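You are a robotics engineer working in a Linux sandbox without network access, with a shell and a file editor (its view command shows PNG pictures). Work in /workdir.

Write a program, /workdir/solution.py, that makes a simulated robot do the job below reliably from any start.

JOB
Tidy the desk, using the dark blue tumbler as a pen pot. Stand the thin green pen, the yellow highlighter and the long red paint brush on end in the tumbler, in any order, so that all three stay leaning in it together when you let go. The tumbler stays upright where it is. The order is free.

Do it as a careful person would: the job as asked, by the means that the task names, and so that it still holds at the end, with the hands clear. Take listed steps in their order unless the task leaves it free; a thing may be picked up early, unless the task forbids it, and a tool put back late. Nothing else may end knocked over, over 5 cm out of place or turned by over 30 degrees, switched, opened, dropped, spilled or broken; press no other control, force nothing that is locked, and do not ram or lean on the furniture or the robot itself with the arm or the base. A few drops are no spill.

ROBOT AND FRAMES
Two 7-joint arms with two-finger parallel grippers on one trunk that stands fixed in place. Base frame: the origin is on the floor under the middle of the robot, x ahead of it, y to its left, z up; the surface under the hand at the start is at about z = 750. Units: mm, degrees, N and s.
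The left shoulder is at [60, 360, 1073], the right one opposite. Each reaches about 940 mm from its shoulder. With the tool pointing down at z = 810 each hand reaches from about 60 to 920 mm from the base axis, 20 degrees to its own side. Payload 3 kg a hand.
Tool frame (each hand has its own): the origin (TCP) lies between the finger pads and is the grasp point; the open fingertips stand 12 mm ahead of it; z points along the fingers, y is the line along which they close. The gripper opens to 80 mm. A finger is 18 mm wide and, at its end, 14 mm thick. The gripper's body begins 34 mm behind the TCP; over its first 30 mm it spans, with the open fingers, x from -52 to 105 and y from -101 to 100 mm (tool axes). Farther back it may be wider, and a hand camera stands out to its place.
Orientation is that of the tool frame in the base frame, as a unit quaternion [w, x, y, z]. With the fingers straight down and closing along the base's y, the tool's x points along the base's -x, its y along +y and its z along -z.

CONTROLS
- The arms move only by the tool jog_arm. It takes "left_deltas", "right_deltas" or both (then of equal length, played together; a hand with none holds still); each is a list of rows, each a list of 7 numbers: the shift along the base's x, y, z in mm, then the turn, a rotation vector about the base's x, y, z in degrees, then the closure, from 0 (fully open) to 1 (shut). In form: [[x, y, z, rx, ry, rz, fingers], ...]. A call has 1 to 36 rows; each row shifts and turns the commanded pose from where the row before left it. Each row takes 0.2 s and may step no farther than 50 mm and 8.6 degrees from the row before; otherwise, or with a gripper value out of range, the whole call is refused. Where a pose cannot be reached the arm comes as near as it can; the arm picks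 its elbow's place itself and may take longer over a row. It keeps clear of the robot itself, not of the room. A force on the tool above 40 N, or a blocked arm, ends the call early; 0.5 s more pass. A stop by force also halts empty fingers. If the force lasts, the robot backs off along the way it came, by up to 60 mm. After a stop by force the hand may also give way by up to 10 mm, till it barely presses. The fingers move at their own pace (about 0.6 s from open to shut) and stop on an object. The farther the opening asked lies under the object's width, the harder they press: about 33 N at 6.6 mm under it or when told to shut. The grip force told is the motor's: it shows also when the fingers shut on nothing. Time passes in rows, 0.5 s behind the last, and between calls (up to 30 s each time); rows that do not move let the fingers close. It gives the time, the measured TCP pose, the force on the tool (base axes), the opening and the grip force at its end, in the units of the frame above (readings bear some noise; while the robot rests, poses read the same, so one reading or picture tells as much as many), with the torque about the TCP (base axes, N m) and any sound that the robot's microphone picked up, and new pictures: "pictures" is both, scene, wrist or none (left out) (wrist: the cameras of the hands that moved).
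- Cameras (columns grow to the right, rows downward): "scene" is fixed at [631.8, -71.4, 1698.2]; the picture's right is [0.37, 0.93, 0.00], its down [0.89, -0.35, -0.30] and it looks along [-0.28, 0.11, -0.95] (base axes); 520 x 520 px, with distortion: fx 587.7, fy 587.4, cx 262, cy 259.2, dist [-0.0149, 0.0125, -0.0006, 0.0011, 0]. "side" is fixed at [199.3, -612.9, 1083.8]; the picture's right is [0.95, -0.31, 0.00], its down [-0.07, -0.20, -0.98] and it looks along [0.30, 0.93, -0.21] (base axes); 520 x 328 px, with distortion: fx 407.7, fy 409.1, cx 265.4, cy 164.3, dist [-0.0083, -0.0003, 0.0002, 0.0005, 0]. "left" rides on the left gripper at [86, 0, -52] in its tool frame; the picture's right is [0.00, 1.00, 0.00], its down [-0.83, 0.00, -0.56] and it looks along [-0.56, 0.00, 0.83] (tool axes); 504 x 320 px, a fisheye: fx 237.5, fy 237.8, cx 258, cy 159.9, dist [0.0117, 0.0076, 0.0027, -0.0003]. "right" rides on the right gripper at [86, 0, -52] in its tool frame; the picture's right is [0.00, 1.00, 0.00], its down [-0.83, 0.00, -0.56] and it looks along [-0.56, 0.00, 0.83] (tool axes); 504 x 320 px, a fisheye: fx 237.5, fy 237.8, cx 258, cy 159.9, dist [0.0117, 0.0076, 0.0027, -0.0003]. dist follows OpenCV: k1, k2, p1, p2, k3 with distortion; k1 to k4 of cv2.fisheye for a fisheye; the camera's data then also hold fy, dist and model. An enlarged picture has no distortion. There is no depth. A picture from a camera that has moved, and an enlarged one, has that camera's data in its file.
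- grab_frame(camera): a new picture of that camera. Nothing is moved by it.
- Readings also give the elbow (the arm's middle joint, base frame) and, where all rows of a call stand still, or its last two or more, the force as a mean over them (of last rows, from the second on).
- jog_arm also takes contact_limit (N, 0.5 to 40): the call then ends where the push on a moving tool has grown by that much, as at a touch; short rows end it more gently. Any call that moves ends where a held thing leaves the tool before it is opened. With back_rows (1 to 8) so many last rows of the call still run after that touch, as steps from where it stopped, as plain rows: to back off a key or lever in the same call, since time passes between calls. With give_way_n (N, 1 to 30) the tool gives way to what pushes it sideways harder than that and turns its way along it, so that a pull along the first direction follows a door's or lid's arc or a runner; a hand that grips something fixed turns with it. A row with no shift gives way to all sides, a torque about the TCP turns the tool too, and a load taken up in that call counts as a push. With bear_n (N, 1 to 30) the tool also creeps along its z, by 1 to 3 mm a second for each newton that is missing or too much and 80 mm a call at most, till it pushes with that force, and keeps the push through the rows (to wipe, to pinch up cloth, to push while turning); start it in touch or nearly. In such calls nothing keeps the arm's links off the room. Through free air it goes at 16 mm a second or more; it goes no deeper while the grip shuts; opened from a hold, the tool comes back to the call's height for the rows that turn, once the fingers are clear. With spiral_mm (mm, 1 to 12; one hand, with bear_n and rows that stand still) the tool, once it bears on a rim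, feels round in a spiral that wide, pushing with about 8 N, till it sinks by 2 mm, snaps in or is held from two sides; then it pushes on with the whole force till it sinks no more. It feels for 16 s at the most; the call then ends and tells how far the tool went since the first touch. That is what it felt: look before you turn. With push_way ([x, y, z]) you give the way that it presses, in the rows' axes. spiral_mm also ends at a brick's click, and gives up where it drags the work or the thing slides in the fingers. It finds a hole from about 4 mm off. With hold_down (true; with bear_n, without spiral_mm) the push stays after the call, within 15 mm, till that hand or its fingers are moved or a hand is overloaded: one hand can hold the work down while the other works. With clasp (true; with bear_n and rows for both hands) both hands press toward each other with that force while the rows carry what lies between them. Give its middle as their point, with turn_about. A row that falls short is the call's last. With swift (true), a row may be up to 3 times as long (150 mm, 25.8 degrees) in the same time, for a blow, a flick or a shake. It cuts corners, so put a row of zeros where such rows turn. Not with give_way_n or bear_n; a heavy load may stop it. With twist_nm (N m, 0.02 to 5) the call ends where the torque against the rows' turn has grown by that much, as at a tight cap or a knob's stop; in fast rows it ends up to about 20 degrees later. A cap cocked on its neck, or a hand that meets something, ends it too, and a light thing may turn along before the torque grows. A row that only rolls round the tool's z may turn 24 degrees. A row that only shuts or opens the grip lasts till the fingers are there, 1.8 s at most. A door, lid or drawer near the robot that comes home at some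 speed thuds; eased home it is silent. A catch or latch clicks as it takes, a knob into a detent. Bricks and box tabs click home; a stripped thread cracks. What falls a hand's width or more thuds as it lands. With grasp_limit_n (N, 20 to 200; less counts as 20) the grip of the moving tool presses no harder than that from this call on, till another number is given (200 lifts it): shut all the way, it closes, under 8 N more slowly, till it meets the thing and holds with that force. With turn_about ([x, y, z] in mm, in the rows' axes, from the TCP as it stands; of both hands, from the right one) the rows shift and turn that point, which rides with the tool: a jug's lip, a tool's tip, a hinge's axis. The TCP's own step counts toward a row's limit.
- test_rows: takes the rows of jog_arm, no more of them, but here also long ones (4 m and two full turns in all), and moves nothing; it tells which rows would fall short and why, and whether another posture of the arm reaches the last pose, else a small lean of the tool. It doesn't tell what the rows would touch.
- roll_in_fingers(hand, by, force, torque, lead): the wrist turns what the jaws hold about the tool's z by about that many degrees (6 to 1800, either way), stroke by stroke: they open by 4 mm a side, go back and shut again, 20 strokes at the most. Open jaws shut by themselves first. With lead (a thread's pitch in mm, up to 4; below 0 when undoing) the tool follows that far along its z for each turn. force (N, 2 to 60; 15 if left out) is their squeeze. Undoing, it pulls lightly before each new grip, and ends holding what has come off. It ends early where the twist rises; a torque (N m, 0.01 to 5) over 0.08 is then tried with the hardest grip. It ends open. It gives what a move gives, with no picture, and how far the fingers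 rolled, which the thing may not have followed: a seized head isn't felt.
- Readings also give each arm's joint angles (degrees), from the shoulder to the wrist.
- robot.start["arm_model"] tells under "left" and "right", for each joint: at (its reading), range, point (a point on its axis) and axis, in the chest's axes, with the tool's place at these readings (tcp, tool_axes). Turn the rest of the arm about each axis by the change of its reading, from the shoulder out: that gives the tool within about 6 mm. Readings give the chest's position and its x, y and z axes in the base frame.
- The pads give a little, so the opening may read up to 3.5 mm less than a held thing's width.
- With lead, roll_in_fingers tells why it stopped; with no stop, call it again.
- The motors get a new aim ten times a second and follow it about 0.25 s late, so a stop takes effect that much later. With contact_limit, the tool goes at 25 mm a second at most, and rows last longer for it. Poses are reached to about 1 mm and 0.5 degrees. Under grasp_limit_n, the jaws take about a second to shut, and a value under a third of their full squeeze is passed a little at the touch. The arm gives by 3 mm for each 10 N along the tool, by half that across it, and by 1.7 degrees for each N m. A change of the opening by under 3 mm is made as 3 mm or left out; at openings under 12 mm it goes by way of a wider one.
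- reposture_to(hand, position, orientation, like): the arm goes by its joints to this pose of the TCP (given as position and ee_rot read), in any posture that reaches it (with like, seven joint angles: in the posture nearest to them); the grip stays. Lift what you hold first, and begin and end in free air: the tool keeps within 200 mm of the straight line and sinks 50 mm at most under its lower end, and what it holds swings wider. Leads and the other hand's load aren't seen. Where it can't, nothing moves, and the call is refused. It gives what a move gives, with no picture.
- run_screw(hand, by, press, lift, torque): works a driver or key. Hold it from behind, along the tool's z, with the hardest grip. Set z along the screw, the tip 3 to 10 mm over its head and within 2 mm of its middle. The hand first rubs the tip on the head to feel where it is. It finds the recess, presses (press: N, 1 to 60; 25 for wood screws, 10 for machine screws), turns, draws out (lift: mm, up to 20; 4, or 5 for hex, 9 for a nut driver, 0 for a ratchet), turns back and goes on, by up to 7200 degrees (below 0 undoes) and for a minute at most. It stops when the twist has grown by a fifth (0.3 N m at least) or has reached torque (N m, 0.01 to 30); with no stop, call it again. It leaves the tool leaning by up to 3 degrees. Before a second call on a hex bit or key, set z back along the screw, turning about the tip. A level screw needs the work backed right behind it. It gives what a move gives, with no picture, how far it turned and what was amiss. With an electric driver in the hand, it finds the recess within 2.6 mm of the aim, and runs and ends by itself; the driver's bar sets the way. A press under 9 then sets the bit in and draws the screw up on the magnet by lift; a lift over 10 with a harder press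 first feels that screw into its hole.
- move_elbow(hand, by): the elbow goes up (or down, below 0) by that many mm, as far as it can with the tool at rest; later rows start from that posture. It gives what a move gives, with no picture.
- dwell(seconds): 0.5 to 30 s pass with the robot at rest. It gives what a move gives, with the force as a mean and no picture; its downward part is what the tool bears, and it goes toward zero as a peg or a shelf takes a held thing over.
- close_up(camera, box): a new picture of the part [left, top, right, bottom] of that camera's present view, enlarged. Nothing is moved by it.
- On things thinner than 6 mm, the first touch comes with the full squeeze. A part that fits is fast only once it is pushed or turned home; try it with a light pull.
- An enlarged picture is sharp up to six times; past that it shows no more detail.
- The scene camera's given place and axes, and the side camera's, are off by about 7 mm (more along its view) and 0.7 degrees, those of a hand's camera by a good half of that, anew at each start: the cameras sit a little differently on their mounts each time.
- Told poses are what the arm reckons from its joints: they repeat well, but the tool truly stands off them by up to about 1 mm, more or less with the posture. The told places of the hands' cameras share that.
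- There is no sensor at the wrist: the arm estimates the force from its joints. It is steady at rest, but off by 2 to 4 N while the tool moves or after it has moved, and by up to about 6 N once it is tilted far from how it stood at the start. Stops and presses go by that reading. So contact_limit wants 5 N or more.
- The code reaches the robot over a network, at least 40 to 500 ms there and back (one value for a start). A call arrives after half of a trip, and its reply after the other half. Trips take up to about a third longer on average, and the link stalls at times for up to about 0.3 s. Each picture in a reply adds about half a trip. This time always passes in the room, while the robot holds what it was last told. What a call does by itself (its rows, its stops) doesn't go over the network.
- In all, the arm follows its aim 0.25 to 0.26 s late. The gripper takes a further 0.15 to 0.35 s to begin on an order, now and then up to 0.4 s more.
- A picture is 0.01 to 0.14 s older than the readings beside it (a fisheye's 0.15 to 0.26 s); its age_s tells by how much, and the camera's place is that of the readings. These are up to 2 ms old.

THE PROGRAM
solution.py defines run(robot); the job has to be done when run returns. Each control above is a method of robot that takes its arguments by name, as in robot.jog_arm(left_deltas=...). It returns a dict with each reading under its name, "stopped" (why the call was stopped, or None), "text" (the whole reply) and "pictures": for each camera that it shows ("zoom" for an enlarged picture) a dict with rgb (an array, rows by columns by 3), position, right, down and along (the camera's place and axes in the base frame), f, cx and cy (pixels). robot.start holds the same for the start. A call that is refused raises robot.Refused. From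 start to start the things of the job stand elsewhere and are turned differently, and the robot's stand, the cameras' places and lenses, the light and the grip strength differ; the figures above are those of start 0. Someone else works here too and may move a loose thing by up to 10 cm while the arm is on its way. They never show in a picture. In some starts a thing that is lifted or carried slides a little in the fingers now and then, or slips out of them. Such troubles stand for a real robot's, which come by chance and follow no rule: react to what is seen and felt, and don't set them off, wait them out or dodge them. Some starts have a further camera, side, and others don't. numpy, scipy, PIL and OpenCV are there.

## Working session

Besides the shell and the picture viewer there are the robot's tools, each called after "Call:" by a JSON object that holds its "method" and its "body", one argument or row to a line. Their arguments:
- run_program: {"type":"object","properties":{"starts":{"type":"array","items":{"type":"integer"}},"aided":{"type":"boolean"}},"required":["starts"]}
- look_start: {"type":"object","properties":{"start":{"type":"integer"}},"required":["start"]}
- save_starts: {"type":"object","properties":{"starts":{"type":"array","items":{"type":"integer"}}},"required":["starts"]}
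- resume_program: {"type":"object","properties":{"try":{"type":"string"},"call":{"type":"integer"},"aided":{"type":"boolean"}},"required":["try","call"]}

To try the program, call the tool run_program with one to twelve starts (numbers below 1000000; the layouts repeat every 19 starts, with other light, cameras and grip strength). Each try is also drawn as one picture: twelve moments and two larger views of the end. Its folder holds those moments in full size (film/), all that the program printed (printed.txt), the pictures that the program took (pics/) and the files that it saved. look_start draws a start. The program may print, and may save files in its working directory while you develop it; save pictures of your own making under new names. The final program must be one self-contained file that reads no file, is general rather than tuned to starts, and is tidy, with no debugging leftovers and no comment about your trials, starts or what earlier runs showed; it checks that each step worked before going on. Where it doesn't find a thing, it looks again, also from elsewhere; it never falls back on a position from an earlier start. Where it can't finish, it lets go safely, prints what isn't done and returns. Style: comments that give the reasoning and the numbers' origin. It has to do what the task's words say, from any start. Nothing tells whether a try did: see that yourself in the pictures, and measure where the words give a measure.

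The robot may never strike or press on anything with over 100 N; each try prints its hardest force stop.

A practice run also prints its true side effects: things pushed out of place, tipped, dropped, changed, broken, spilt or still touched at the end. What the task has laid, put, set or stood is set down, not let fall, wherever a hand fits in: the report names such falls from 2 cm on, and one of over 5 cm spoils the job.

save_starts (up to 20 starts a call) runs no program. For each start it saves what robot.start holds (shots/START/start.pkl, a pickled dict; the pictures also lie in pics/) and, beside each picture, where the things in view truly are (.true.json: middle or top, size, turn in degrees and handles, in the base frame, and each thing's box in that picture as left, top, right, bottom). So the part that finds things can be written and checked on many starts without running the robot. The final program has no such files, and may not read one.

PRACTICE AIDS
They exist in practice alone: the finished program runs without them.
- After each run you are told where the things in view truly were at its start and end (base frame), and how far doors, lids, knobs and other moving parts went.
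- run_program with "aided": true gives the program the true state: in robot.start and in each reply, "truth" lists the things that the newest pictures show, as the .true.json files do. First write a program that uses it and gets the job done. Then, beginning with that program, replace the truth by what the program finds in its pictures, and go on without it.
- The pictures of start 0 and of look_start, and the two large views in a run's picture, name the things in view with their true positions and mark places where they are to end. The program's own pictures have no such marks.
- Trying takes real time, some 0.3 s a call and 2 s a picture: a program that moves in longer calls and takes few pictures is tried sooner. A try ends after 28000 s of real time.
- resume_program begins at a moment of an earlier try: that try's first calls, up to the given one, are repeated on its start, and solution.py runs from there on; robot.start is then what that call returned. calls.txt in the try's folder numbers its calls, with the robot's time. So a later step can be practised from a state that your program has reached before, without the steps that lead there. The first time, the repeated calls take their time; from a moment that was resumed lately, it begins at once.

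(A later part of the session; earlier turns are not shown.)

Call:
{"method": "run_program", "body": {
  "starts": [11400,11401,11402,11403,11404,11405,11406]
}}

```text
start 11400: the program ran to its end; ended at 366 s after 265 calls; force stops 0; side effects: none; picture: runs/033_start11400/film.png
truly, at the start (base frame, mm): pen middle [409.0, -28.0, 755.0], turned -72.0 degrees; travel tumbler middle [638.0, 39.0, 808.0], turned -101.0 degrees; highlighter middle [455.0, 135.0, 758.0], turned -7.0 degrees; paint brush middle [422.0, 180.0, 756.0], turned 0.0 degrees; lower boom arm middle [700.0, -156.0, 1029.0], turned to -0.0 degrees (shut -25.0, open 20.0); upper boom arm middle [698.0, 132.0, 1251.0], turned to -0.0 degrees (shut -20.0, open 45.0); microphone middle [700.0, 547.0, 1174.0], turned to -0.0 degrees (shut -35.0, open 35.0); computer mouse middle [515.0, 462.0, 773.0], turned -82.0 degrees; boom swivel middle [700.0, -165.0, 806.0], turned to -0.0 degrees (shut -20.0, open 75.0); leather wallet middle [713.0, 163.0, 757.0]; knotted sock middle [699.0, -161.0, 780.0]
truly, at the end (base frame, mm): pen middle [647.0, 42.0, 817.0], turned 145.0 degrees; travel tumbler middle [638.0, 39.0, 808.0], turned -101.0 degrees; highlighter middle [646.0, 26.0, 815.0], turned -43.0 degrees; paint brush middle [645.0, 34.0, 843.0], turned -11.0 degrees; lower boom arm middle [700.0, -156.0, 1029.0], turned to -0.0 degrees (shut -25.0, open 20.0); mouse wheel middle [545.0, 466.0, 784.0], turned to 0.0 degrees (shut 0.0, open 360.0); computer mouse middle [515.0, 462.0, 773.0], turned -82.0 degrees; microphone middle [700.0, 547.0, 1174.0], turned to -0.0 degrees (shut -35.0, open 35.0); black keyboard mute key middle [500.0, 622.0, 774.0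], slid to -0.0 (shut 0.0, open 4.0); black keyboard number pad enter key middle [519.0, 622.0, 774.0], slid to -0.0 (shut 0.0, open 4.0); black keyboard calc key middle [538.0, 623.0, 774.0], slid to -0.0 (shut 0.0, open 4.0); black keyboard number pad dot key middle [500.0, 641.0, 774.0], slid to -0.0 (shut 0.0, open 4.0); boom swivel middle [700.0, -165.0, 806.0], turned to -0.0 degrees (shut -20.0, open 75.0); upper boom arm middle [698.0, 132.0, 1251.0], turned to -0.0 degrees (shut -20.0, open 45.0); black keyboard number pad three key middle [519.0, 641.0, 774.0], slid to -0.0 (shut 0.0, open 4.0); black keyboard plus key middle [557.0, 623.0, 774.0], slid to -0.0 (shut 0.0, open 4.0)
truly, parts that move: lower boom arm turns from -25 (shut) to 20 (open) degrees: -0 at the start, -0 to -0 on the way, -0 at the end; upper boom arm turns from -20 (shut) to 45 (open) degrees: -0 at the start, -0 to -0 on the way, -0 at the end; microphone turns from -35 (shut) to 35 (open) degrees: -0 at the start, -0 to -0 on the way, -0 at the end; boom swivel turns from -20 (shut) to 75 (open) degrees: -0 at the start, -0 to -0 on the way, -0 at the end; black keyboard mute key slides from 0 (shut) to 4 (open) mm: -0 at the start, -0 to -0 on the way, -0 at the end; black keyboard number pad enter key slides from 0 (shut) to 4 (open) mm: -0 at the start, -0 to -0 on the way, -0 at the end; black keyboard calc key slides from 0 (shut) to 4 (open) mm: -0 at the start, -0 to -0 on the way, -0 at the end; black keyboard number pad dot key slides from 0 (shut) to 4 (open) mm: -0 at the start, -0 to -0 on the way, -0 at the end
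Fetching the pen: the pen is not where it was seen
Done: all three stand in the tumbler.

start 11401: the program ran to its end; ended at 509 s after 297 calls; force stops 0; side effects: none; picture: runs/033_start11401/film.png
truly, at the start (base frame, mm): pen middle [459.0, -73.0, 755.0], turned -59.0 degrees; travel tumbler middle [554.0, 163.0, 808.0], turned 71.0 degrees; highlighter middle [350.0, 24.0, 758.0], turned -69.0 degrees; paint brush middle [367.0, 200.0, 756.0], turned 172.0 degrees; lower boom arm middle [650.0, -206.0, 1029.0], turned to -0.0 degrees (shut -25.0, open 20.0); microphone middle [650.0, 497.0, 1174.0], turned to -0.0 degrees (shut -35.0, open 35.0); upper boom arm middle [648.0, 82.0, 1251.0], turned to -0.0 degrees (shut -20.0, open 45.0); boom swivel middle [650.0, -215.0, 806.0], turned to -0.0 degrees (shut -20.0, open 75.0); knotted sock middle [649.0, -211.0, 780.0]; mouse wheel middle [495.0, 416.0, 784.0], turned to 0.0 degrees (shut 0.0, open 360.0); computer mouse middle [465.0, 412.0, 773.0], turned -82.0 degrees; studio speaker middle [888.0, 45.0, 930.0], turned -115.0 degrees; knotted sock middle [563.0, -227.0, 696.0]; leather wallet middle [663.0, 114.0, 757.0]
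truly, at the end (base frame, mm): pen middle [548.0, 155.0, 818.0], turned 108.0 degrees; travel tumbler middle [554.0, 163.0, 808.0], turned 71.0 degrees; highlighter middle [559.0, 150.0, 815.0], turned -47.0 degrees; paint brush middle [546.0, 184.0, 842.0], turned 135.0 degrees; lower boom arm middle [650.0, -206.0, 1029.0], turned to -0.0 degrees (shut -25.0, open 20.0); microphone middle [650.0, 497.0, 1174.0], turned to -0.0 degrees (shut -35.0, open 35.0); mouse wheel middle [495.0, 416.0, 784.0], turned to 0.0 degrees (shut 0.0, open 360.0); computer mouse middle [465.0, 412.0, 773.0], turned -82.0 degrees; black keyboard mute key middle [450.0, 572.0, 774.0], slid to -0.0 (shut 0.0, open 4.0); black keyboard number pad enter key middle [469.0, 572.0, 774.0], slid to -0.0 (shut 0.0, open 4.0); boom swivel middle [650.0, -215.0, 806.0], turned to -0.0 degrees (shut -20.0, open 75.0); black keyboard calc key middle [488.0, 573.0, 774.0], slid to -0.0 (shut 0.0, open 4.0); black keyboard number pad dot key middle [449.0, 591.0, 774.0], slid to -0.0 (shut 0.0, open 4.0); black keyboard plus key middle [507.0, 573.0, 774.0], slid to -0.0 (shut 0.0, open 4.0); black keyboard number pad three key middle [468.0, 591.0, 774.0], slid to -0.0 (shut 0.0, open 4.0); black keyboard number pad minus key middle [526.0, 574.0, 774.0], slid to -0.0 (shut 0.0, open 4.0)
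truly, parts that move: lower boom arm turns from -25 (shut) to 20 (open) degrees: -0 at the start, -0 to -0 on the way, -0 at the end; microphone turns from -35 (shut) to 35 (open) degrees: -0 at the start, -0 to -0 on the way, -0 at the end; upper boom arm turns from -20 (shut) to 45 (open) degrees: -0 at the start, -0 to -0 on the way, -0 at the end; boom swivel turns from -20 (shut) to 75 (open) degrees: -0 at the start, -0 to -0 on the way, -0 at the end; mouse wheel turns from 0 (shut) to 360 (open) degrees: 0 at the start, 0 to 0 on the way, 0 at the end; black keyboard mute key slides from 0 (shut) to 4 (open) mm: -0 at the start, -0 to -0 on the way, -0 at the end; black keyboard number pad enter key slides from 0 (shut) to 4 (open) mm: -0 at the start, -0 to -0 on the way, -0 at the end; black keyboard calc key slides from 0 (shut) to 4 (open) mm: -0 at the start, -0 to -0 on the way, -0 at the end
Fetching the highlighter: stopped in row 4 (left hand): the held thing left the tool; the commanded pose is now the measured one
Done: all three stand in the tumbler.

start 11402: the program ran to its end; ended at 369 s after 296 calls; force stops 0; side effects: none; picture: runs/033_start11402/film.png
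truly, at the start (base frame, mm): pen middle [340.0, 67.0, 755.0], turned 106.0 degrees; travel tumbler middle [512.0, -5.0, 808.0], turned -138.0 degrees; highlighter middle [519.0, 131.0, 758.0], turned -56.0 degrees; paint brush middle [445.0, 253.0, 756.0], turned 9.0 degrees; lower boom arm middle [650.0, -156.0, 1029.0], turned to -0.0 degrees (shut -25.0, open 20.0); upper boom arm middle [648.0, 132.0, 1251.0], turned to -0.0 degrees (shut -20.0, open 45.0); microphone middle [650.0, 547.0, 1174.0], turned to -0.0 degrees (shut -35.0, open 35.0); mouse wheel middle [495.0, 466.0, 784.0], turned to 0.0 degrees (shut 0.0, open 360.0); computer mouse middle [465.0, 462.0, 773.0], turned -82.0 degrees; boom swivel middle [650.0, -165.0, 806.0], turned to -0.0 degrees (shut -20.0, open 75.0); knotted sock middle [649.0, -161.0, 780.0]; black keyboard mute key middle [450.0, 622.0, 774.0], slid to -0.0 (shut 0.0, open 4.0); black keyboard number pad enter key middle [469.0, 622.0, 774.0], slid to -0.0 (shut 0.0, open 4.0); black keyboard calc key middle [488.0, 623.0, 774.0], slid to -0.0 (shut 0.0, open 4.0); black keyboard plus key middle [507.0, 623.0, 774.0], slid to -0.0 (shut 0.0, open 4.0); black keyboard number pad dot key middle [450.0, 641.0, 774.0], slid to -0.0 (shut 0.0, open 4.0)
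truly, at the end (base frame, mm): pen middle [511.0, -17.0, 818.0], turned 20.0 degrees; travel tumbler middle [512.0, -5.0, 808.0], turned -138.0 degrees; highlighter middle [514.0, 3.0, 813.0], turned -113.0 degrees; paint brush middle [525.0, -23.0, 841.0], turned -95.0 degrees; lower boom arm middle [650.0, -156.0, 1029.0], turned to -0.0 degrees (shut -25.0, open 20.0); microphone middle [650.0, 547.0, 1174.0], turned to -0.0 degrees (shut -35.0, open 35.0); mouse wheel middle [495.0, 466.0, 784.0], turned to 0.0 degrees (shut 0.0, open 360.0); computer mouse middle [465.0, 462.0, 773.0], turned -82.0 degrees; upper boom arm middle [648.0, 132.0, 1251.0], turned to -0.0 degrees (shut -20.0, open 45.0); boom swivel middle [650.0, -165.0, 806.0], turned to -0.0 degrees (shut -20.0, open 75.0); black keyboard mute key middle [450.0, 622.0, 774.0], slid to -0.0 (shut 0.0, open 4.0); black keyboard number pad enter key middle [469.0, 622.0, 774.0], slid to -0.0 (shut 0.0, open 4.0); black keyboard calc key middle [488.0, 623.0, 774.0], slid to -0.0 (shut 0.0, open 4.0); black keyboard plus key middle [507.0, 623.0, 774.0], slid to -0.0 (shut 0.0, open 4.0); black keyboard number pad dot key middle [450.0, 641.0, 774.0], slid to -0.0 (shut 0.0, open 4.0); black keyboard number pad three key middle [469.0, 641.0, 774.0], slid to -0.0 (shut 0.0, open 4.0)
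truly, parts that move: lower boom arm turns from -25 (shut) to 20 (open) degrees: -0 at the start, -0 to -0 on the way, -0 at the end; upper boom arm turns from -20 (shut) to 45 (open) degrees: -0 at the start, -0 to -0 on the way, -0 at the end; microphone turns from -35 (shut) to 35 (open) degrees: -0 at the start, -0 to -0 on the way, -0 at the end; mouse wheel turns from 0 (shut) to 360 (open) degrees: 0 at the start, 0 to 0 on the way, 0 at the end; boom swivel turns from -20 (shut) to 75 (open) degrees: -0 at the start, -0 to -0 on the way, -0 at the end; black keyboard mute key slides from 0 (shut) to 4 (open) mm: -0 at the start, -0 to -0 on the way, -0 at the end; black keyboard number pad enter key slides from 0 (shut) to 4 (open) mm: -0 at the start, -0 to -0 on the way, -0 at the end; black keyboard calc key slides from 0 (shut) to 4 (open) mm: -0 at the start, -0 to -0 on the way, -0 at the end
Fetching the highlighter: the highlighter is not where it was seen
Done: all three stand in the tumbler.

start 11403: the program ran to its end; ended at 395 s after 274 calls; force stops 0; side effects: none; picture: runs/033_start11403/film.png
truly, at the start (base frame, mm): pen middle [374.0, -125.0, 755.0], turned 88.0 degrees; travel tumbler middle [471.0, 17.0, 808.0], turned 76.0 degrees; highlighter middle [351.0, 70.0, 758.0], turned -162.0 degrees; paint brush middle [372.0, 130.0, 756.0], turned 0.0 degrees; lower boom arm middle [650.0, -206.0, 1029.0], turned to -0.0 degrees (shut -25.0, open 20.0); microphone middle [650.0, 497.0, 1174.0], turned to -0.0 degrees (shut -35.0, open 35.0); upper boom arm middle [648.0, 82.0, 1251.0], turned to -0.0 degrees (shut -20.0, open 45.0); boom swivel middle [650.0, -215.0, 806.0], turned to -0.0 degrees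 (shut -20.0, open 75.0); knotted sock middle [649.0, -211.0, 780.0]; computer mouse middle [465.0, 412.0, 773.0], turned -82.0 degrees
truly, at the end (base frame, mm): pen middle [475.0, 30.0, 818.0], turned -47.0 degrees; travel tumbler middle [471.0, 17.0, 808.0], turned 76.0 degrees; highlighter middle [477.0, 6.0, 814.0], turned -63.0 degrees; paint brush middle [480.0, 15.0, 842.0], turned -27.0 degrees; lower boom arm middle [650.0, -206.0, 1029.0], turned to -0.0 degrees (shut -25.0, open 20.0); microphone middle [650.0, 497.0, 1174.0], turned to -0.0 degrees (shut -35.0, open 35.0); mouse wheel middle [495.0, 416.0, 784.0], turned to 0.0 degrees (shut 0.0, open 360.0); computer mouse middle [465.0, 412.0, 773.0], turned -82.0 degrees; black keyboard mute key middle [450.0, 572.0, 774.0], slid to -0.0 (shut 0.0, open 4.0); black keyboard number pad enter key middle [469.0, 572.0, 774.0], slid to -0.0 (shut 0.0, open 4.0); black keyboard calc key middle [488.0, 573.0, 774.0], slid to -0.0 (shut 0.0, open 4.0); boom swivel middle [650.0, -215.0, 806.0], turned to -0.0 degrees (shut -20.0, open 75.0); black keyboard number pad dot key middle [450.0, 591.0, 774.0], slid to -0.0 (shut 0.0, open 4.0); black keyboard plus key middle [507.0, 573.0, 774.0], slid to -0.0 (shut 0.0, open 4.0); black keyboard number pad three key middle [469.0, 591.0, 774.0], slid to -0.0 (shut 0.0, open 4.0); black keyboard number pad minus key middle [526.0, 574.0, 774.0], slid to -0.0 (shut 0.0, open 4.0)
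truly, parts that move: lower boom arm turns from -25 (shut) to 20 (open) degrees: -0 at the start, -0 to -0 on the way, -0 at the end; microphone turns from -35 (shut) to 35 (open) degrees: -0 at the start, -0 to -0 on the way, -0 at the end; upper boom arm turns from -20 (shut) to 45 (open) degrees: -0 at the start, -0 to -0 on the way, -0 at the end; boom swivel turns from -20 (shut) to 75 (open) degrees: -0 at the start, -0 to -0 on the way, -0 at the end; black keyboard mute key slides from 0 (shut) to 4 (open) mm: -0 at the start, -0 to -0 on the way, -0 at the end; black keyboard number pad enter key slides from 0 (shut) to 4 (open) mm: -0 at the start, -0 to -0 on the way, -0 at the end; black keyboard calc key slides from 0 (shut) to 4 (open) mm: -0 at the start, -0 to -0 on the way, -0 at the end; black keyboard number pad dot key slides from 0 (shut) to 4 (open) mm: -0 at the start, -0 to -0 on the way, -0 at the end
Done: all three stand in the tumbler.

start 11404: the program ran to its end; ended at 463 s after 285 calls; force stops 0; side effects: none; picture: runs/033_start11404/film.png
truly, at the start (base frame, mm): pen middle [352.0, -6.0, 755.0], turned -121.0 degrees; travel tumbler middle [523.0, 51.0, 808.0], turned 140.0 degrees; highlighter middle [537.0, -72.0, 758.0], turned 145.0 degrees; paint brush middle [372.0, 130.0, 756.0], turned 0.0 degrees; lower boom arm middle [650.0, -206.0, 1029.0], turned to -0.0 degrees (shut -25.0, open 20.0); upper boom arm middle [648.0, 82.0, 1251.0], turned to -0.0 degrees (shut -20.0, open 45.0); microphone middle [650.0, 497.0, 1174.0], turned to -0.0 degrees (shut -35.0, open 35.0); boom swivel middle [650.0, -215.0, 806.0], turned to -0.0 degrees (shut -20.0, open 75.0); knotted sock middle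 [649.0, -211.0, 780.0]; knotted sock middle [563.0, -227.0, 696.0]; computer mouse middle [465.0, 412.0, 773.0], turned -82.0 degrees
truly, at the end (base frame, mm): pen middle [516.0, 42.0, 818.0], turned 109.0 degrees; travel tumbler middle [523.0, 51.0, 808.0], turned 140.0 degrees; highlighter middle [531.0, 39.0, 815.0], turned -56.0 degrees; paint brush middle [503.0, 50.0, 840.0], turned -149.0 degrees; lower boom arm middle [650.0, -206.0, 1029.0], turned to -0.0 degrees (shut -25.0, open 20.0); microphone middle [650.0, 497.0, 1174.0], turned to -0.0 degrees (shut -35.0, open 35.0); mouse wheel middle [495.0, 416.0, 784.0], turned to -0.0 degrees (shut 0.0, open 360.0); computer mouse middle [465.0, 412.0, 773.0], turned -82.0 degrees; black keyboard mute key middle [450.0, 572.0, 774.0], slid to -0.0 (shut 0.0, open 4.0); black keyboard number pad enter key middle [469.0, 572.0, 774.0], slid to -0.0 (shut 0.0, open 4.0); boom swivel middle [650.0, -215.0, 806.0], turned to -0.0 degrees (shut -20.0, open 75.0); black keyboard calc key middle [488.0, 573.0, 774.0], slid to -0.0 (shut 0.0, open 4.0); black keyboard number pad dot key middle [450.0, 591.0, 774.0], slid to -0.0 (shut 0.0, open 4.0); black keyboard plus key middle [507.0, 573.0, 774.0], slid to -0.0 (shut 0.0, open 4.0); black keyboard number pad three key middle [469.0, 591.0, 774.0], slid to -0.0 (shut 0.0, open 4.0); black keyboard number pad minus key middle [526.0, 574.0, 774.0], slid to -0.0 (shut 0.0, open 4.0)
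truly, parts that move: lower boom arm turns from -25 (shut) to 20 (open) degrees: -0 at the start, -0 to -0 on the way, -0 at the end; upper boom arm turns from -20 (shut) to 45 (open) degrees: -0 at the start, -0 to -0 on the way, -0 at the end; microphone turns from -35 (shut) to 35 (open) degrees: -0 at the start, -0 to -0 on the way, -0 at the end; boom swivel turns from -20 (shut) to 75 (open) degrees: -0 at the start, -0 to -0 on the way, -0 at the end; black keyboard mute key slides from 0 (shut) to 4 (open) mm: -0 at the start, -0 to -0 on the way, -0 at the end; black keyboard number pad enter key slides from 0 (shut) to 4 (open) mm: -0 at the start, -0 to -0 on the way, -0 at the end; black keyboard calc key slides from 0 (shut) to 4 (open) mm: -0 at the start, -0 to -0 on the way, -0 at the end; black keyboard number pad dot key slides from 0 (shut) to 4 (open) mm: -0 at the start, -0 to -0 on the way, -0 at the end
Fetching the highlighter: the highlighter is not where it was seen
Done: all three stand in the tumbler.

start 11405: the program ran to its end; ended at 463 s after 355 calls; force stops 0; side effects: none; picture: runs/033_start11405/film.png
truly, at the start (base frame, mm): pen middle [385.0, 187.0, 755.0], turned 6.0 degrees; travel tumbler middle [529.0, 173.0, 808.0], turned 89.0 degrees; highlighter middle [583.0, -25.0, 758.0], turned -157.0 degrees; paint brush middle [440.0, 74.0, 756.0], turned -4.0 degrees; microphone middle [650.0, 497.0, 1174.0], turned to -0.0 degrees (shut -35.0, open 35.0); upper boom arm middle [648.0, 82.0, 1251.0], turned to -0.0 degrees (shut -20.0, open 45.0); lower boom arm middle [650.0, -206.0, 1029.0], turned to -0.0 degrees (shut -25.0, open 20.0); mouse wheel middle [495.0, 416.0, 784.0], turned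 to 0.0 degrees (shut 0.0, open 360.0); computer mouse middle [465.0, 412.0, 773.0], turned -82.0 degrees; boom swivel middle [650.0, -215.0, 806.0], turned to -0.0 degrees (shut -20.0, open 75.0); leather wallet middle [663.0, 114.0, 757.0]; knotted sock middle [649.0, -211.0, 780.0]
truly, at the end (base frame, mm): pen middle [532.0, 181.0, 818.0], turned -171.0 degrees; travel tumbler middle [529.0, 173.0, 808.0], turned 89.0 degrees; highlighter middle [538.0, 165.0, 814.0], turned -78.0 degrees; paint brush middle [533.0, 176.0, 843.0], turned 30.0 degrees; lower boom arm middle [650.0, -206.0, 1029.0], turned to -0.0 degrees (shut -25.0, open 20.0); microphone middle [650.0, 497.0, 1174.0], turned to -0.0 degrees (shut -35.0, open 35.0); mouse wheel middle [495.0, 416.0, 784.0], turned to 0.0 degrees (shut 0.0, open 360.0); computer mouse middle [465.0, 412.0, 773.0], turned -82.0 degrees; black keyboard mute key middle [450.0, 572.0, 774.0], slid to -0.0 (shut 0.0, open 4.0); black keyboard number pad enter key middle [469.0, 572.0, 774.0], slid to -0.0 (shut 0.0, open 4.0); black keyboard calc key middle [488.0, 573.0, 774.0], slid to -0.0 (shut 0.0, open 4.0); boom swivel middle [650.0, -215.0, 806.0], turned to -0.0 degrees (shut -20.0, open 75.0); black keyboard number pad dot key middle [449.0, 591.0, 774.0], slid to -0.0 (shut 0.0, open 4.0); black keyboard plus key middle [507.0, 573.0, 774.0], slid to -0.0 (shut 0.0, open 4.0); black keyboard number pad three key middle [468.0, 591.0, 774.0], slid to -0.0 (shut 0.0, open 4.0); black keyboard number pad minus key middle [526.0, 574.0, 774.0], slid to -0.0 (shut 0.0, open 4.0)
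truly, parts that move: microphone turns from -35 (shut) to 35 (open) degrees: -0 at the start, -0 to -0 on the way, -0 at the end; upper boom arm turns from -20 (shut) to 45 (open) degrees: -0 at the start, -0 to -0 on the way, -0 at the end; lower boom arm turns from -25 (shut) to 20 (open) degrees: -0 at the start, -0 to -0 on the way, -0 at the end; mouse wheel turns from 0 (shut) to 360 (open) degrees: 0 at the start, 0 to 0 on the way, 0 at the end; boom swivel turns from -20 (shut) to 75 (open) degrees: -0 at the start, -0 to -0 on the way, -0 at the end; black keyboard mute key slides from 0 (shut) to 4 (open) mm: -0 at the start, -0 to -0 on the way, -0 at the end; black keyboard number pad enter key slides from 0 (shut) to 4 (open) mm: -0 at the start, -0 to -0 on the way, -0 at the end; black keyboard calc key slides from 0 (shut) to 4 (open) mm: -0 at the start, -0 to -0 on the way, -0 at the end
Fetching the highlighter: stopped in row 4 (left hand): the held thing left the tool; the commanded pose is now the measured one
Fetching the highlighter: stopped in row 4 (left hand): the held thing left the tool; the commanded pose is now the measured one
Done: all three stand in the tumbler.

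start 11406: the program ran to its end; ended at 468 s after 293 calls; force stops 0; side effects: none; picture: runs/033_start11406/film.png
truly, at the start (base frame, mm): pen middle [343.0, -95.0, 755.0], turned 90.0 degrees; travel tumbler middle [423.0, 30.0, 808.0], turned 27.0 degrees; highlighter middle [559.0, -38.0, 758.0], turned -53.0 degrees; paint brush middle [434.0, 155.0, 756.0], turned -172.0 degrees; lower boom arm middle [650.0, -256.0, 1029.0], turned to -0.0 degrees (shut -25.0, open 20.0); upper boom arm middle [648.0, 32.0, 1251.0], turned to -0.0 degrees (shut -20.0, open 45.0); microphone middle [650.0, 447.0, 1174.0], turned to -0.0 degrees (shut -35.0, open 35.0); boom swivel middle [650.0, -265.0, 806.0], turned to -0.0 degrees (shut -20.0, open 75.0); knotted sock middle [649.0, -261.0, 780.0]; computer mouse middle [465.0, 362.0, 773.0], turned -82.0 degrees; studio speaker middle [888.0, -5.0, 930.0], turned -115.0 degrees
truly, at the end (base frame, mm): pen middle [430.0, 28.0, 817.0], turned -165.0 degrees; travel tumbler middle [423.0, 30.0, 808.0], turned 27.0 degrees; highlighter middle [431.0, 40.0, 814.0], turned 58.0 degrees; paint brush middle [410.0, 10.0, 842.0], turned -163.0 degrees; lower boom arm middle [650.0, -256.0, 1029.0], turned to -0.0 degrees (shut -25.0, open 20.0); microphone middle [650.0, 447.0, 1174.0], turned to -0.0 degrees (shut -35.0, open 35.0); mouse wheel middle [495.0, 366.0, 784.0], turned to 0.0 degrees (shut 0.0, open 360.0); computer mouse middle [465.0, 362.0, 773.0], turned -82.0 degrees; black keyboard mute key middle [450.0, 522.0, 774.0], slid to -0.0 (shut 0.0, open 4.0); black keyboard number pad enter key middle [469.0, 522.0, 774.0], slid to -0.0 (shut 0.0, open 4.0); black keyboard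 calc key middle [488.0, 523.0, 774.0], slid to -0.0 (shut 0.0, open 4.0); black keyboard number pad dot key middle [449.0, 541.0, 774.0], slid to -0.0 (shut 0.0, open 4.0); black keyboard number pad three key middle [468.0, 541.0, 774.0], slid to -0.0 (shut 0.0, open 4.0); black keyboard plus key middle [507.0, 523.0, 774.0], slid to -0.0 (shut 0.0, open 4.0); black keyboard number pad six key middle [487.0, 542.0, 774.0], slid to -0.0 (shut 0.0, open 4.0); black keyboard number pad minus key middle [526.0, 524.0, 774.0], slid to -0.0 (shut 0.0, open 4.0)
truly, parts that move: lower boom arm turns from -25 (shut) to 20 (open) degrees: -0 at the start, -0 to -0 on the way, -0 at the end; upper boom arm turns from -20 (shut) to 45 (open) degrees: -0 at the start, -0 to -0 on the way, -0 at the end; microphone turns from -35 (shut) to 35 (open) degrees: -0 at the start, -0 to -0 on the way, -0 at the end; boom swivel turns from -20 (shut) to 75 (open) degrees: -0 at the start, -0 to -0 on the way, -0 at the end; black keyboard mute key slides from 0 (shut) to 4 (open) mm: -0 at the start, -0 to -0 on the way, -0 at the end; black keyboard number pad enter key slides from 0 (shut) to 4 (open) mm: -0 at the start, -0 to -0 on the way, -0 at the end; black keyboard calc key slides from 0 (shut) to 4 (open) mm: -0 at the start, -0 to -0 on the way, -0 at the end; black keyboard number pad dot key slides from 0 (shut) to 4 (open) mm: -0 at the start, -0 to -0 on the way, -0 at the end
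Fetching the pen: the pen is not where it was seen
Done: all three stand in the tumbler.
```

```bash
cd /workdir && cat dev/ends.py && python3 dev/ends.py 033
```

```text
import sys,glob,os,cv2,numpy as np
tiles=[]
for d in sorted(glob.glob(f'/workdir/runs/{sys.argv[1]}_*')):
    z=sorted(glob.glob(d+'/pics/*zoom.png'),key=lambda f:int(os.path.basename(f).split('_')[0]))[-2:]
    ims=[cv2.resize(cv2.imread(f)[::-1,::-1][60:500,102:402],(200,293)) for f in z]
    t=np.hstack(ims).copy(); t=np.uint8(255*(t/255)**0.75); cv2.putText(t,d.split('start')[1],(4,20),0,0.7,(0,255,255),2); tiles.append(t)
while len(tiles)%4: tiles.append(tiles[0]*0)
cv2.imwrite('/workdir/m.png',np.vstack([np.hstack(tiles[k:k+4]) for k in range(0,len(tiles),4)]))
```

View /workdir/m.png

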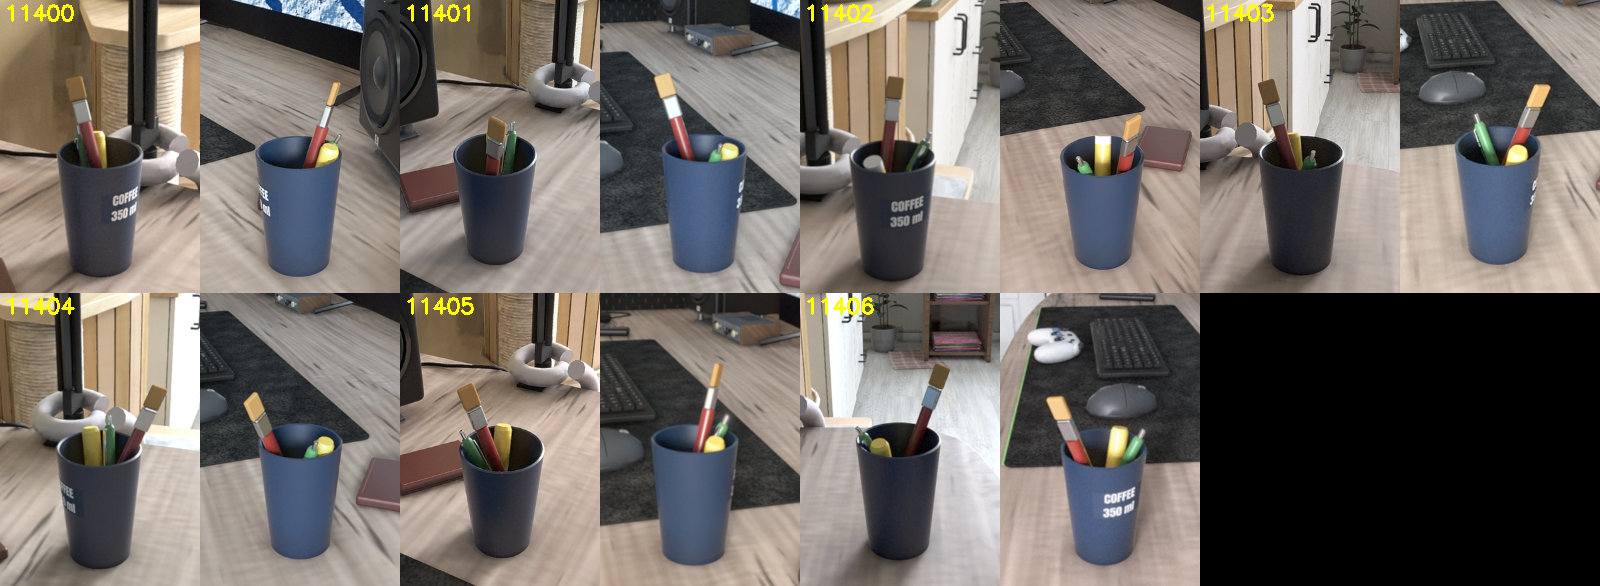

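Call:
{"method": "run_program", "body": {
  "starts": [11407,11408,11409,11410,11411,11412,11413,11414,11415,11416,11417,11418]
}}

```text
start 11407: the program ran to its end; ended at 425 s after 282 calls; force stops 0; side effects: none; picture: runs/034_start11407/film.png
truly, at the start (base frame, mm): pen middle [492.0, 89.0, 755.0], turned -9.0 degrees; travel tumbler middle [547.0, 234.0, 808.0], turned -85.0 degrees; highlighter middle [491.0, -68.0, 758.0], turned 4.0 degrees; paint brush middle [372.0, 180.0, 756.0], turned 0.0 degrees; microphone middle [650.0, 547.0, 1174.0], turned to -0.0 degrees (shut -35.0, open 35.0); lower boom arm middle [650.0, -156.0, 1029.0], turned to -0.0 degrees (shut -25.0, open 20.0); upper boom arm middle [648.0, 132.0, 1251.0], turned to -0.0 degrees (shut -20.0, open 45.0); computer mouse middle [465.0, 462.0, 773.0], turned -82.0 degrees; black keyboard number pad minus key middle [526.0, 624.0, 774.0], slid to -0.0 (shut 0.0, open 4.0); black keyboard rec key middle [545.0, 624.0, 774.0], slid to -0.0 (shut 0.0, open 4.0); black keyboard plus key middle [507.0, 623.0, 774.0], slid to -0.0 (shut 0.0, open 4.0); black keyboard calc key middle [488.0, 623.0, 774.0], slid to -0.0 (shut 0.0, open 4.0); boom swivel middle [650.0, -165.0, 806.0], turned to -0.0 degrees (shut -20.0, open 75.0); black keyboard number pad enter key middle [469.0, 622.0, 774.0], slid to -0.0 (shut 0.0, open 4.0); black keyboard mute key middle [450.0, 622.0, 774.0], slid to -0.0 (shut 0.0, open 4.0); black keyboard star key middle [525.0, 643.0, 774.0], slid to -0.0 (shut 0.0, open 4.0)
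truly, at the end (base frame, mm): pen middle [558.0, 239.0, 818.0], turned 146.0 degrees; travel tumbler middle [547.0, 234.0, 808.0], turned -85.0 degrees; highlighter middle [555.0, 225.0, 814.0], turned -68.0 degrees; paint brush middle [550.0, 229.0, 844.0], turned -15.0 degrees; lower boom arm middle [650.0, -156.0, 1029.0], turned to -0.0 degrees (shut -25.0, open 20.0); microphone middle [650.0, 547.0, 1174.0], turned to -0.0 degrees (shut -35.0, open 35.0); mouse wheel middle [495.0, 466.0, 784.0], turned to 0.0 degrees (shut 0.0, open 360.0); computer mouse middle [465.0, 462.0, 773.0], turned -82.0 degrees; upper boom arm middle [648.0, 132.0, 1251.0], turned to -0.0 degrees (shut -20.0, open 45.0); boom swivel middle [650.0, -165.0, 806.0], turned to -0.0 degrees (shut -20.0, open 75.0); black keyboard mute key middle [450.0, 622.0, 774.0], slid to -0.0 (shut 0.0, open 4.0); black keyboard number pad enter key middle [469.0, 622.0, 774.0], slid to -0.0 (shut 0.0, open 4.0); black keyboard calc key middle [488.0, 623.0, 774.0], slid to -0.0 (shut 0.0, open 4.0); black keyboard plus key middle [507.0, 623.0, 774.0], slid to -0.0 (shut 0.0, open 4.0); black keyboard number pad dot key middle [449.0, 641.0, 774.0], slid to -0.0 (shut 0.0, open 4.0); knotted sock middle [649.0, -161.0, 780.0]
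truly, parts that move: microphone turns from -35 (shut) to 35 (open) degrees: -0 at the start, -0 to -0 on the way, -0 at the end; lower boom arm turns from -25 (shut) to 20 (open) degrees: -0 at the start, -0 to -0 on the way, -0 at the end; upper boom arm turns from -20 (shut) to 45 (open) degrees: -0 at the start, -0 to -0 on the way, -0 at the end; black keyboard number pad minus key slides from 0 (shut) to 4 (open) mm: -0 at the start, -0 to -0 on the way, -0 at the end; black keyboard rec key slides from 0 (shut) to 4 (open) mm: -0 at the start, -0 to -0 on the way, -0 at the end; black keyboard plus key slides from 0 (shut) to 4 (open) mm: -0 at the start, -0 to -0 on the way, -0 at the end; black keyboard calc key slides from 0 (shut) to 4 (open) mm: -0 at the start, -0 to -0 on the way, -0 at the end; boom swivel turns from -20 (shut) to 75 (open) degrees: -0 at the start, -0 to -0 on the way, -0 at the end
Fetching the highlighter: the highlighter is not where it was seen
Done: all three stand in the tumbler.

start 11408: the program ran to its end; ended at 399 s after 260 calls; force stops 0; side effects: none; picture: runs/034_start11408/film.png
truly, at the start (base frame, mm): pen middle [404.0, -22.0, 755.0], turned 114.0 degrees; travel tumbler middle [656.0, -53.0, 808.0], turned -112.0 degrees; highlighter middle [530.0, -97.0, 758.0], turned 124.0 degrees; paint brush middle [422.0, 80.0, 756.0], turned 0.0 degrees; lower boom arm middle [700.0, -256.0, 1029.0], turned to -0.0 degrees (shut -25.0, open 20.0); upper boom arm middle [698.0, 32.0, 1251.0], turned to -0.0 degrees (shut -20.0, open 45.0); boom swivel middle [700.0, -265.0, 806.0], turned to -0.0 degrees (shut -20.0, open 75.0); microphone middle [700.0, 447.0, 1174.0], turned to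 -0.0 degrees (shut -35.0, open 35.0); knotted sock middle [699.0, -261.0, 780.0]; mouse wheel middle [545.0, 366.0, 784.0], turned to 0.0 degrees (shut 0.0, open 360.0); computer mouse middle [515.0, 362.0, 773.0], turned -82.0 degrees; knotted sock middle [613.0, -277.0, 696.0]; leather wallet middle [713.0, 63.0, 757.0]
truly, at the end (base frame, mm): pen middle [660.0, -65.0, 818.0], turned 46.0 degrees; travel tumbler middle [656.0, -54.0, 808.0], turned -112.0 degrees; highlighter middle [659.0, -43.0, 814.0], turned 65.0 degrees; paint brush middle [643.0, -37.0, 840.0], turned 93.0 degrees; lower boom arm middle [700.0, -256.0, 1029.0], turned to -0.0 degrees (shut -25.0, open 20.0); microphone middle [700.0, 447.0, 1174.0], turned to -0.0 degrees (shut -35.0, open 35.0); mouse wheel middle [545.0, 366.0, 784.0], turned to 0.0 degrees (shut 0.0, open 360.0); computer mouse middle [515.0, 362.0, 773.0], turned -82.0 degrees; black keyboard plus key middle [557.0, 523.0, 774.0], slid to -0.0 (shut 0.0, open 4.0); black keyboard number pad minus key middle [576.0, 524.0, 774.0], slid to -0.0 (shut 0.0, open 4.0); black keyboard rec key middle [595.0, 524.0, 774.0], slid to -0.0 (shut 0.0, open 4.0); black keyboard pgdn key middle [595.0, 543.0, 774.0], slid to -0.0 (shut 0.0, open 4.0); boom swivel middle [700.0, -265.0, 806.0], turned to -0.0 degrees (shut -20.0, open 75.0); knotted sock middle [699.0, -261.0, 780.0]; gamepad middle [391.0, 669.0, 773.0], turned -78.0 degrees; knotted sock middle [613.0, -277.0, 696.0]
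truly, parts that move: lower boom arm turns from -25 (shut) to 20 (open) degrees: -0 at the start, -0 to -0 on the way, -0 at the end; upper boom arm turns from -20 (shut) to 45 (open) degrees: -0 at the start, -0 to -0 on the way, -0 at the end; boom swivel turns from -20 (shut) to 75 (open) degrees: -0 at the start, -0 to -0 on the way, -0 at the end; microphone turns from -35 (shut) to 35 (open) degrees: -0 at the start, -0 to -0 on the way, -0 at the end; mouse wheel turns from 0 (shut) to 360 (open) degrees: 0 at the start, 0 to 0 on the way, 0 at the end; black keyboard mute key slides from 0 (shut) to 4 (open) mm: -0 at the start, -0 to -0 on the way, -0 at the end; black keyboard number pad enter key slides from 0 (shut) to 4 (open) mm: -0 at the start, -0 to -0 on the way, -0 at the end; black keyboard number pad dot key slides from 0 (shut) to 4 (open) mm: -0 at the start, -0 to -0 on the way, -0 at the end
Done: all three stand in the tumbler.

start 11409: the program ran to its end; ended at 568 s after 360 calls; force stops 0; side effects: none; picture: runs/034_start11409/film.png
truly, at the start (base frame, mm): pen middle [410.0, 95.0, 755.0], turned -127.0 degrees; travel tumbler middle [583.0, 121.0, 808.0], turned 92.0 degrees; highlighter middle [532.0, -64.0, 758.0], turned -28.0 degrees; paint brush middle [461.0, 203.0, 756.0], turned -5.0 degrees; lower boom arm middle [700.0, -206.0, 1029.0], turned to -0.0 degrees (shut -25.0, open 20.0); microphone middle [700.0, 497.0, 1174.0], turned to -0.0 degrees (shut -35.0, open 35.0); upper boom arm middle [698.0, 82.0, 1251.0], turned to -0.0 degrees (shut -20.0, open 45.0); mouse wheel middle [545.0, 416.0, 784.0], turned to 0.0 degrees (shut 0.0, open 360.0); computer mouse middle [515.0, 412.0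, 773.0], turned -82.0 degrees; boom swivel middle [700.0, -215.0, 806.0], turned to -0.0 degrees (shut -20.0, open 75.0); knotted sock middle [699.0, -211.0, 780.0]; black keyboard plus key middle [557.0, 573.0, 774.0], slid to -0.0 (shut 0.0, open 4.0); black keyboard number pad minus key middle [576.0, 574.0, 774.0], slid to -0.0 (shut 0.0, open 4.0); black keyboard calc key middle [538.0, 573.0, 774.0], slid to -0.0 (shut 0.0, open 4.0); black keyboard rec key middle [595.0, 574.0, 774.0], slid to -0.0 (shut 0.0, open 4.0); black keyboard number pad enter key middle [519.0, 572.0, 774.0], slid to -0.0 (shut 0.0, open 4.0)
truly, at the end (base frame, mm): pen middle [578.0, 126.0, 817.0], turned -80.0 degrees; travel tumbler middle [583.0, 121.0, 808.0], turned 92.0 degrees; highlighter middle [593.0, 129.0, 814.0], turned -119.0 degrees; paint brush middle [581.0, 98.0, 842.0], turned -51.0 degrees; lower boom arm middle [700.0, -206.0, 1029.0], turned to -0.0 degrees (shut -25.0, open 20.0); microphone middle [700.0, 497.0, 1174.0], turned to -0.0 degrees (shut -35.0, open 35.0); mouse wheel middle [545.0, 416.0, 784.0], turned to 0.0 degrees (shut 0.0, open 360.0); computer mouse middle [515.0, 412.0, 773.0], turned -82.0 degrees; black keyboard mute key middle [500.0, 572.0, 774.0], slid to -0.0 (shut 0.0, open 4.0); black keyboard number pad enter key middle [519.0, 572.0, 774.0], slid to -0.0 (shut 0.0, open 4.0); black keyboard number pad dot key middle [500.0, 591.0, 774.0], slid to -0.0 (shut 0.0, open 4.0); black keyboard calc key middle [538.0, 573.0, 774.0], slid to -0.0 (shut 0.0, open 4.0); black keyboard number pad three key middle [519.0, 591.0, 774.0], slid to -0.0 (shut 0.0, open 4.0); black keyboard plus key middle [557.0, 573.0, 774.0], slid to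 -0.0 (shut 0.0, open 4.0); black keyboard number pad zero key middle [499.0, 610.0, 774.0], slid to -0.0 (shut 0.0, open 4.0); black keyboard number pad six key middle [538.0, 592.0, 774.0], slid to -0.0 (shut 0.0, open 4.0)
truly, parts that move: lower boom arm turns from -25 (shut) to 20 (open) degrees: -0 at the start, -0 to -0 on the way, -0 at the end; microphone turns from -35 (shut) to 35 (open) degrees: -0 at the start, -0 to -0 on the way, -0 at the end; upper boom arm turns from -20 (shut) to 45 (open) degrees: -0 at the start, -0 to -0 on the way, -0 at the end; mouse wheel turns from 0 (shut) to 360 (open) degrees: 0 at the start, 0 to 0 on the way, 0 at the end; boom swivel turns from -20 (shut) to 75 (open) degrees: -0 at the start, -0 to -0 on the way, -0 at the end; black keyboard plus key slides from 0 (shut) to 4 (open) mm: -0 at the start, -0 to -0 on the way, -0 at the end; black keyboard number pad minus key slides from 0 (shut) to 4 (open) mm: -0 at the start, -0 to -0 on the way, -0 at the end; black keyboard calc key slides from 0 (shut) to 4 (open) mm: -0 at the start, -0 to -0 on the way, -0 at the end
Fetching the paint brush: the paint brush is not where it was seen
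Done: all three stand in the tumbler.

start 11410: the program ran to its end; ended at 435 s after 253 calls; force stops 0; side effects: none; picture: runs/034_start11410/film.png
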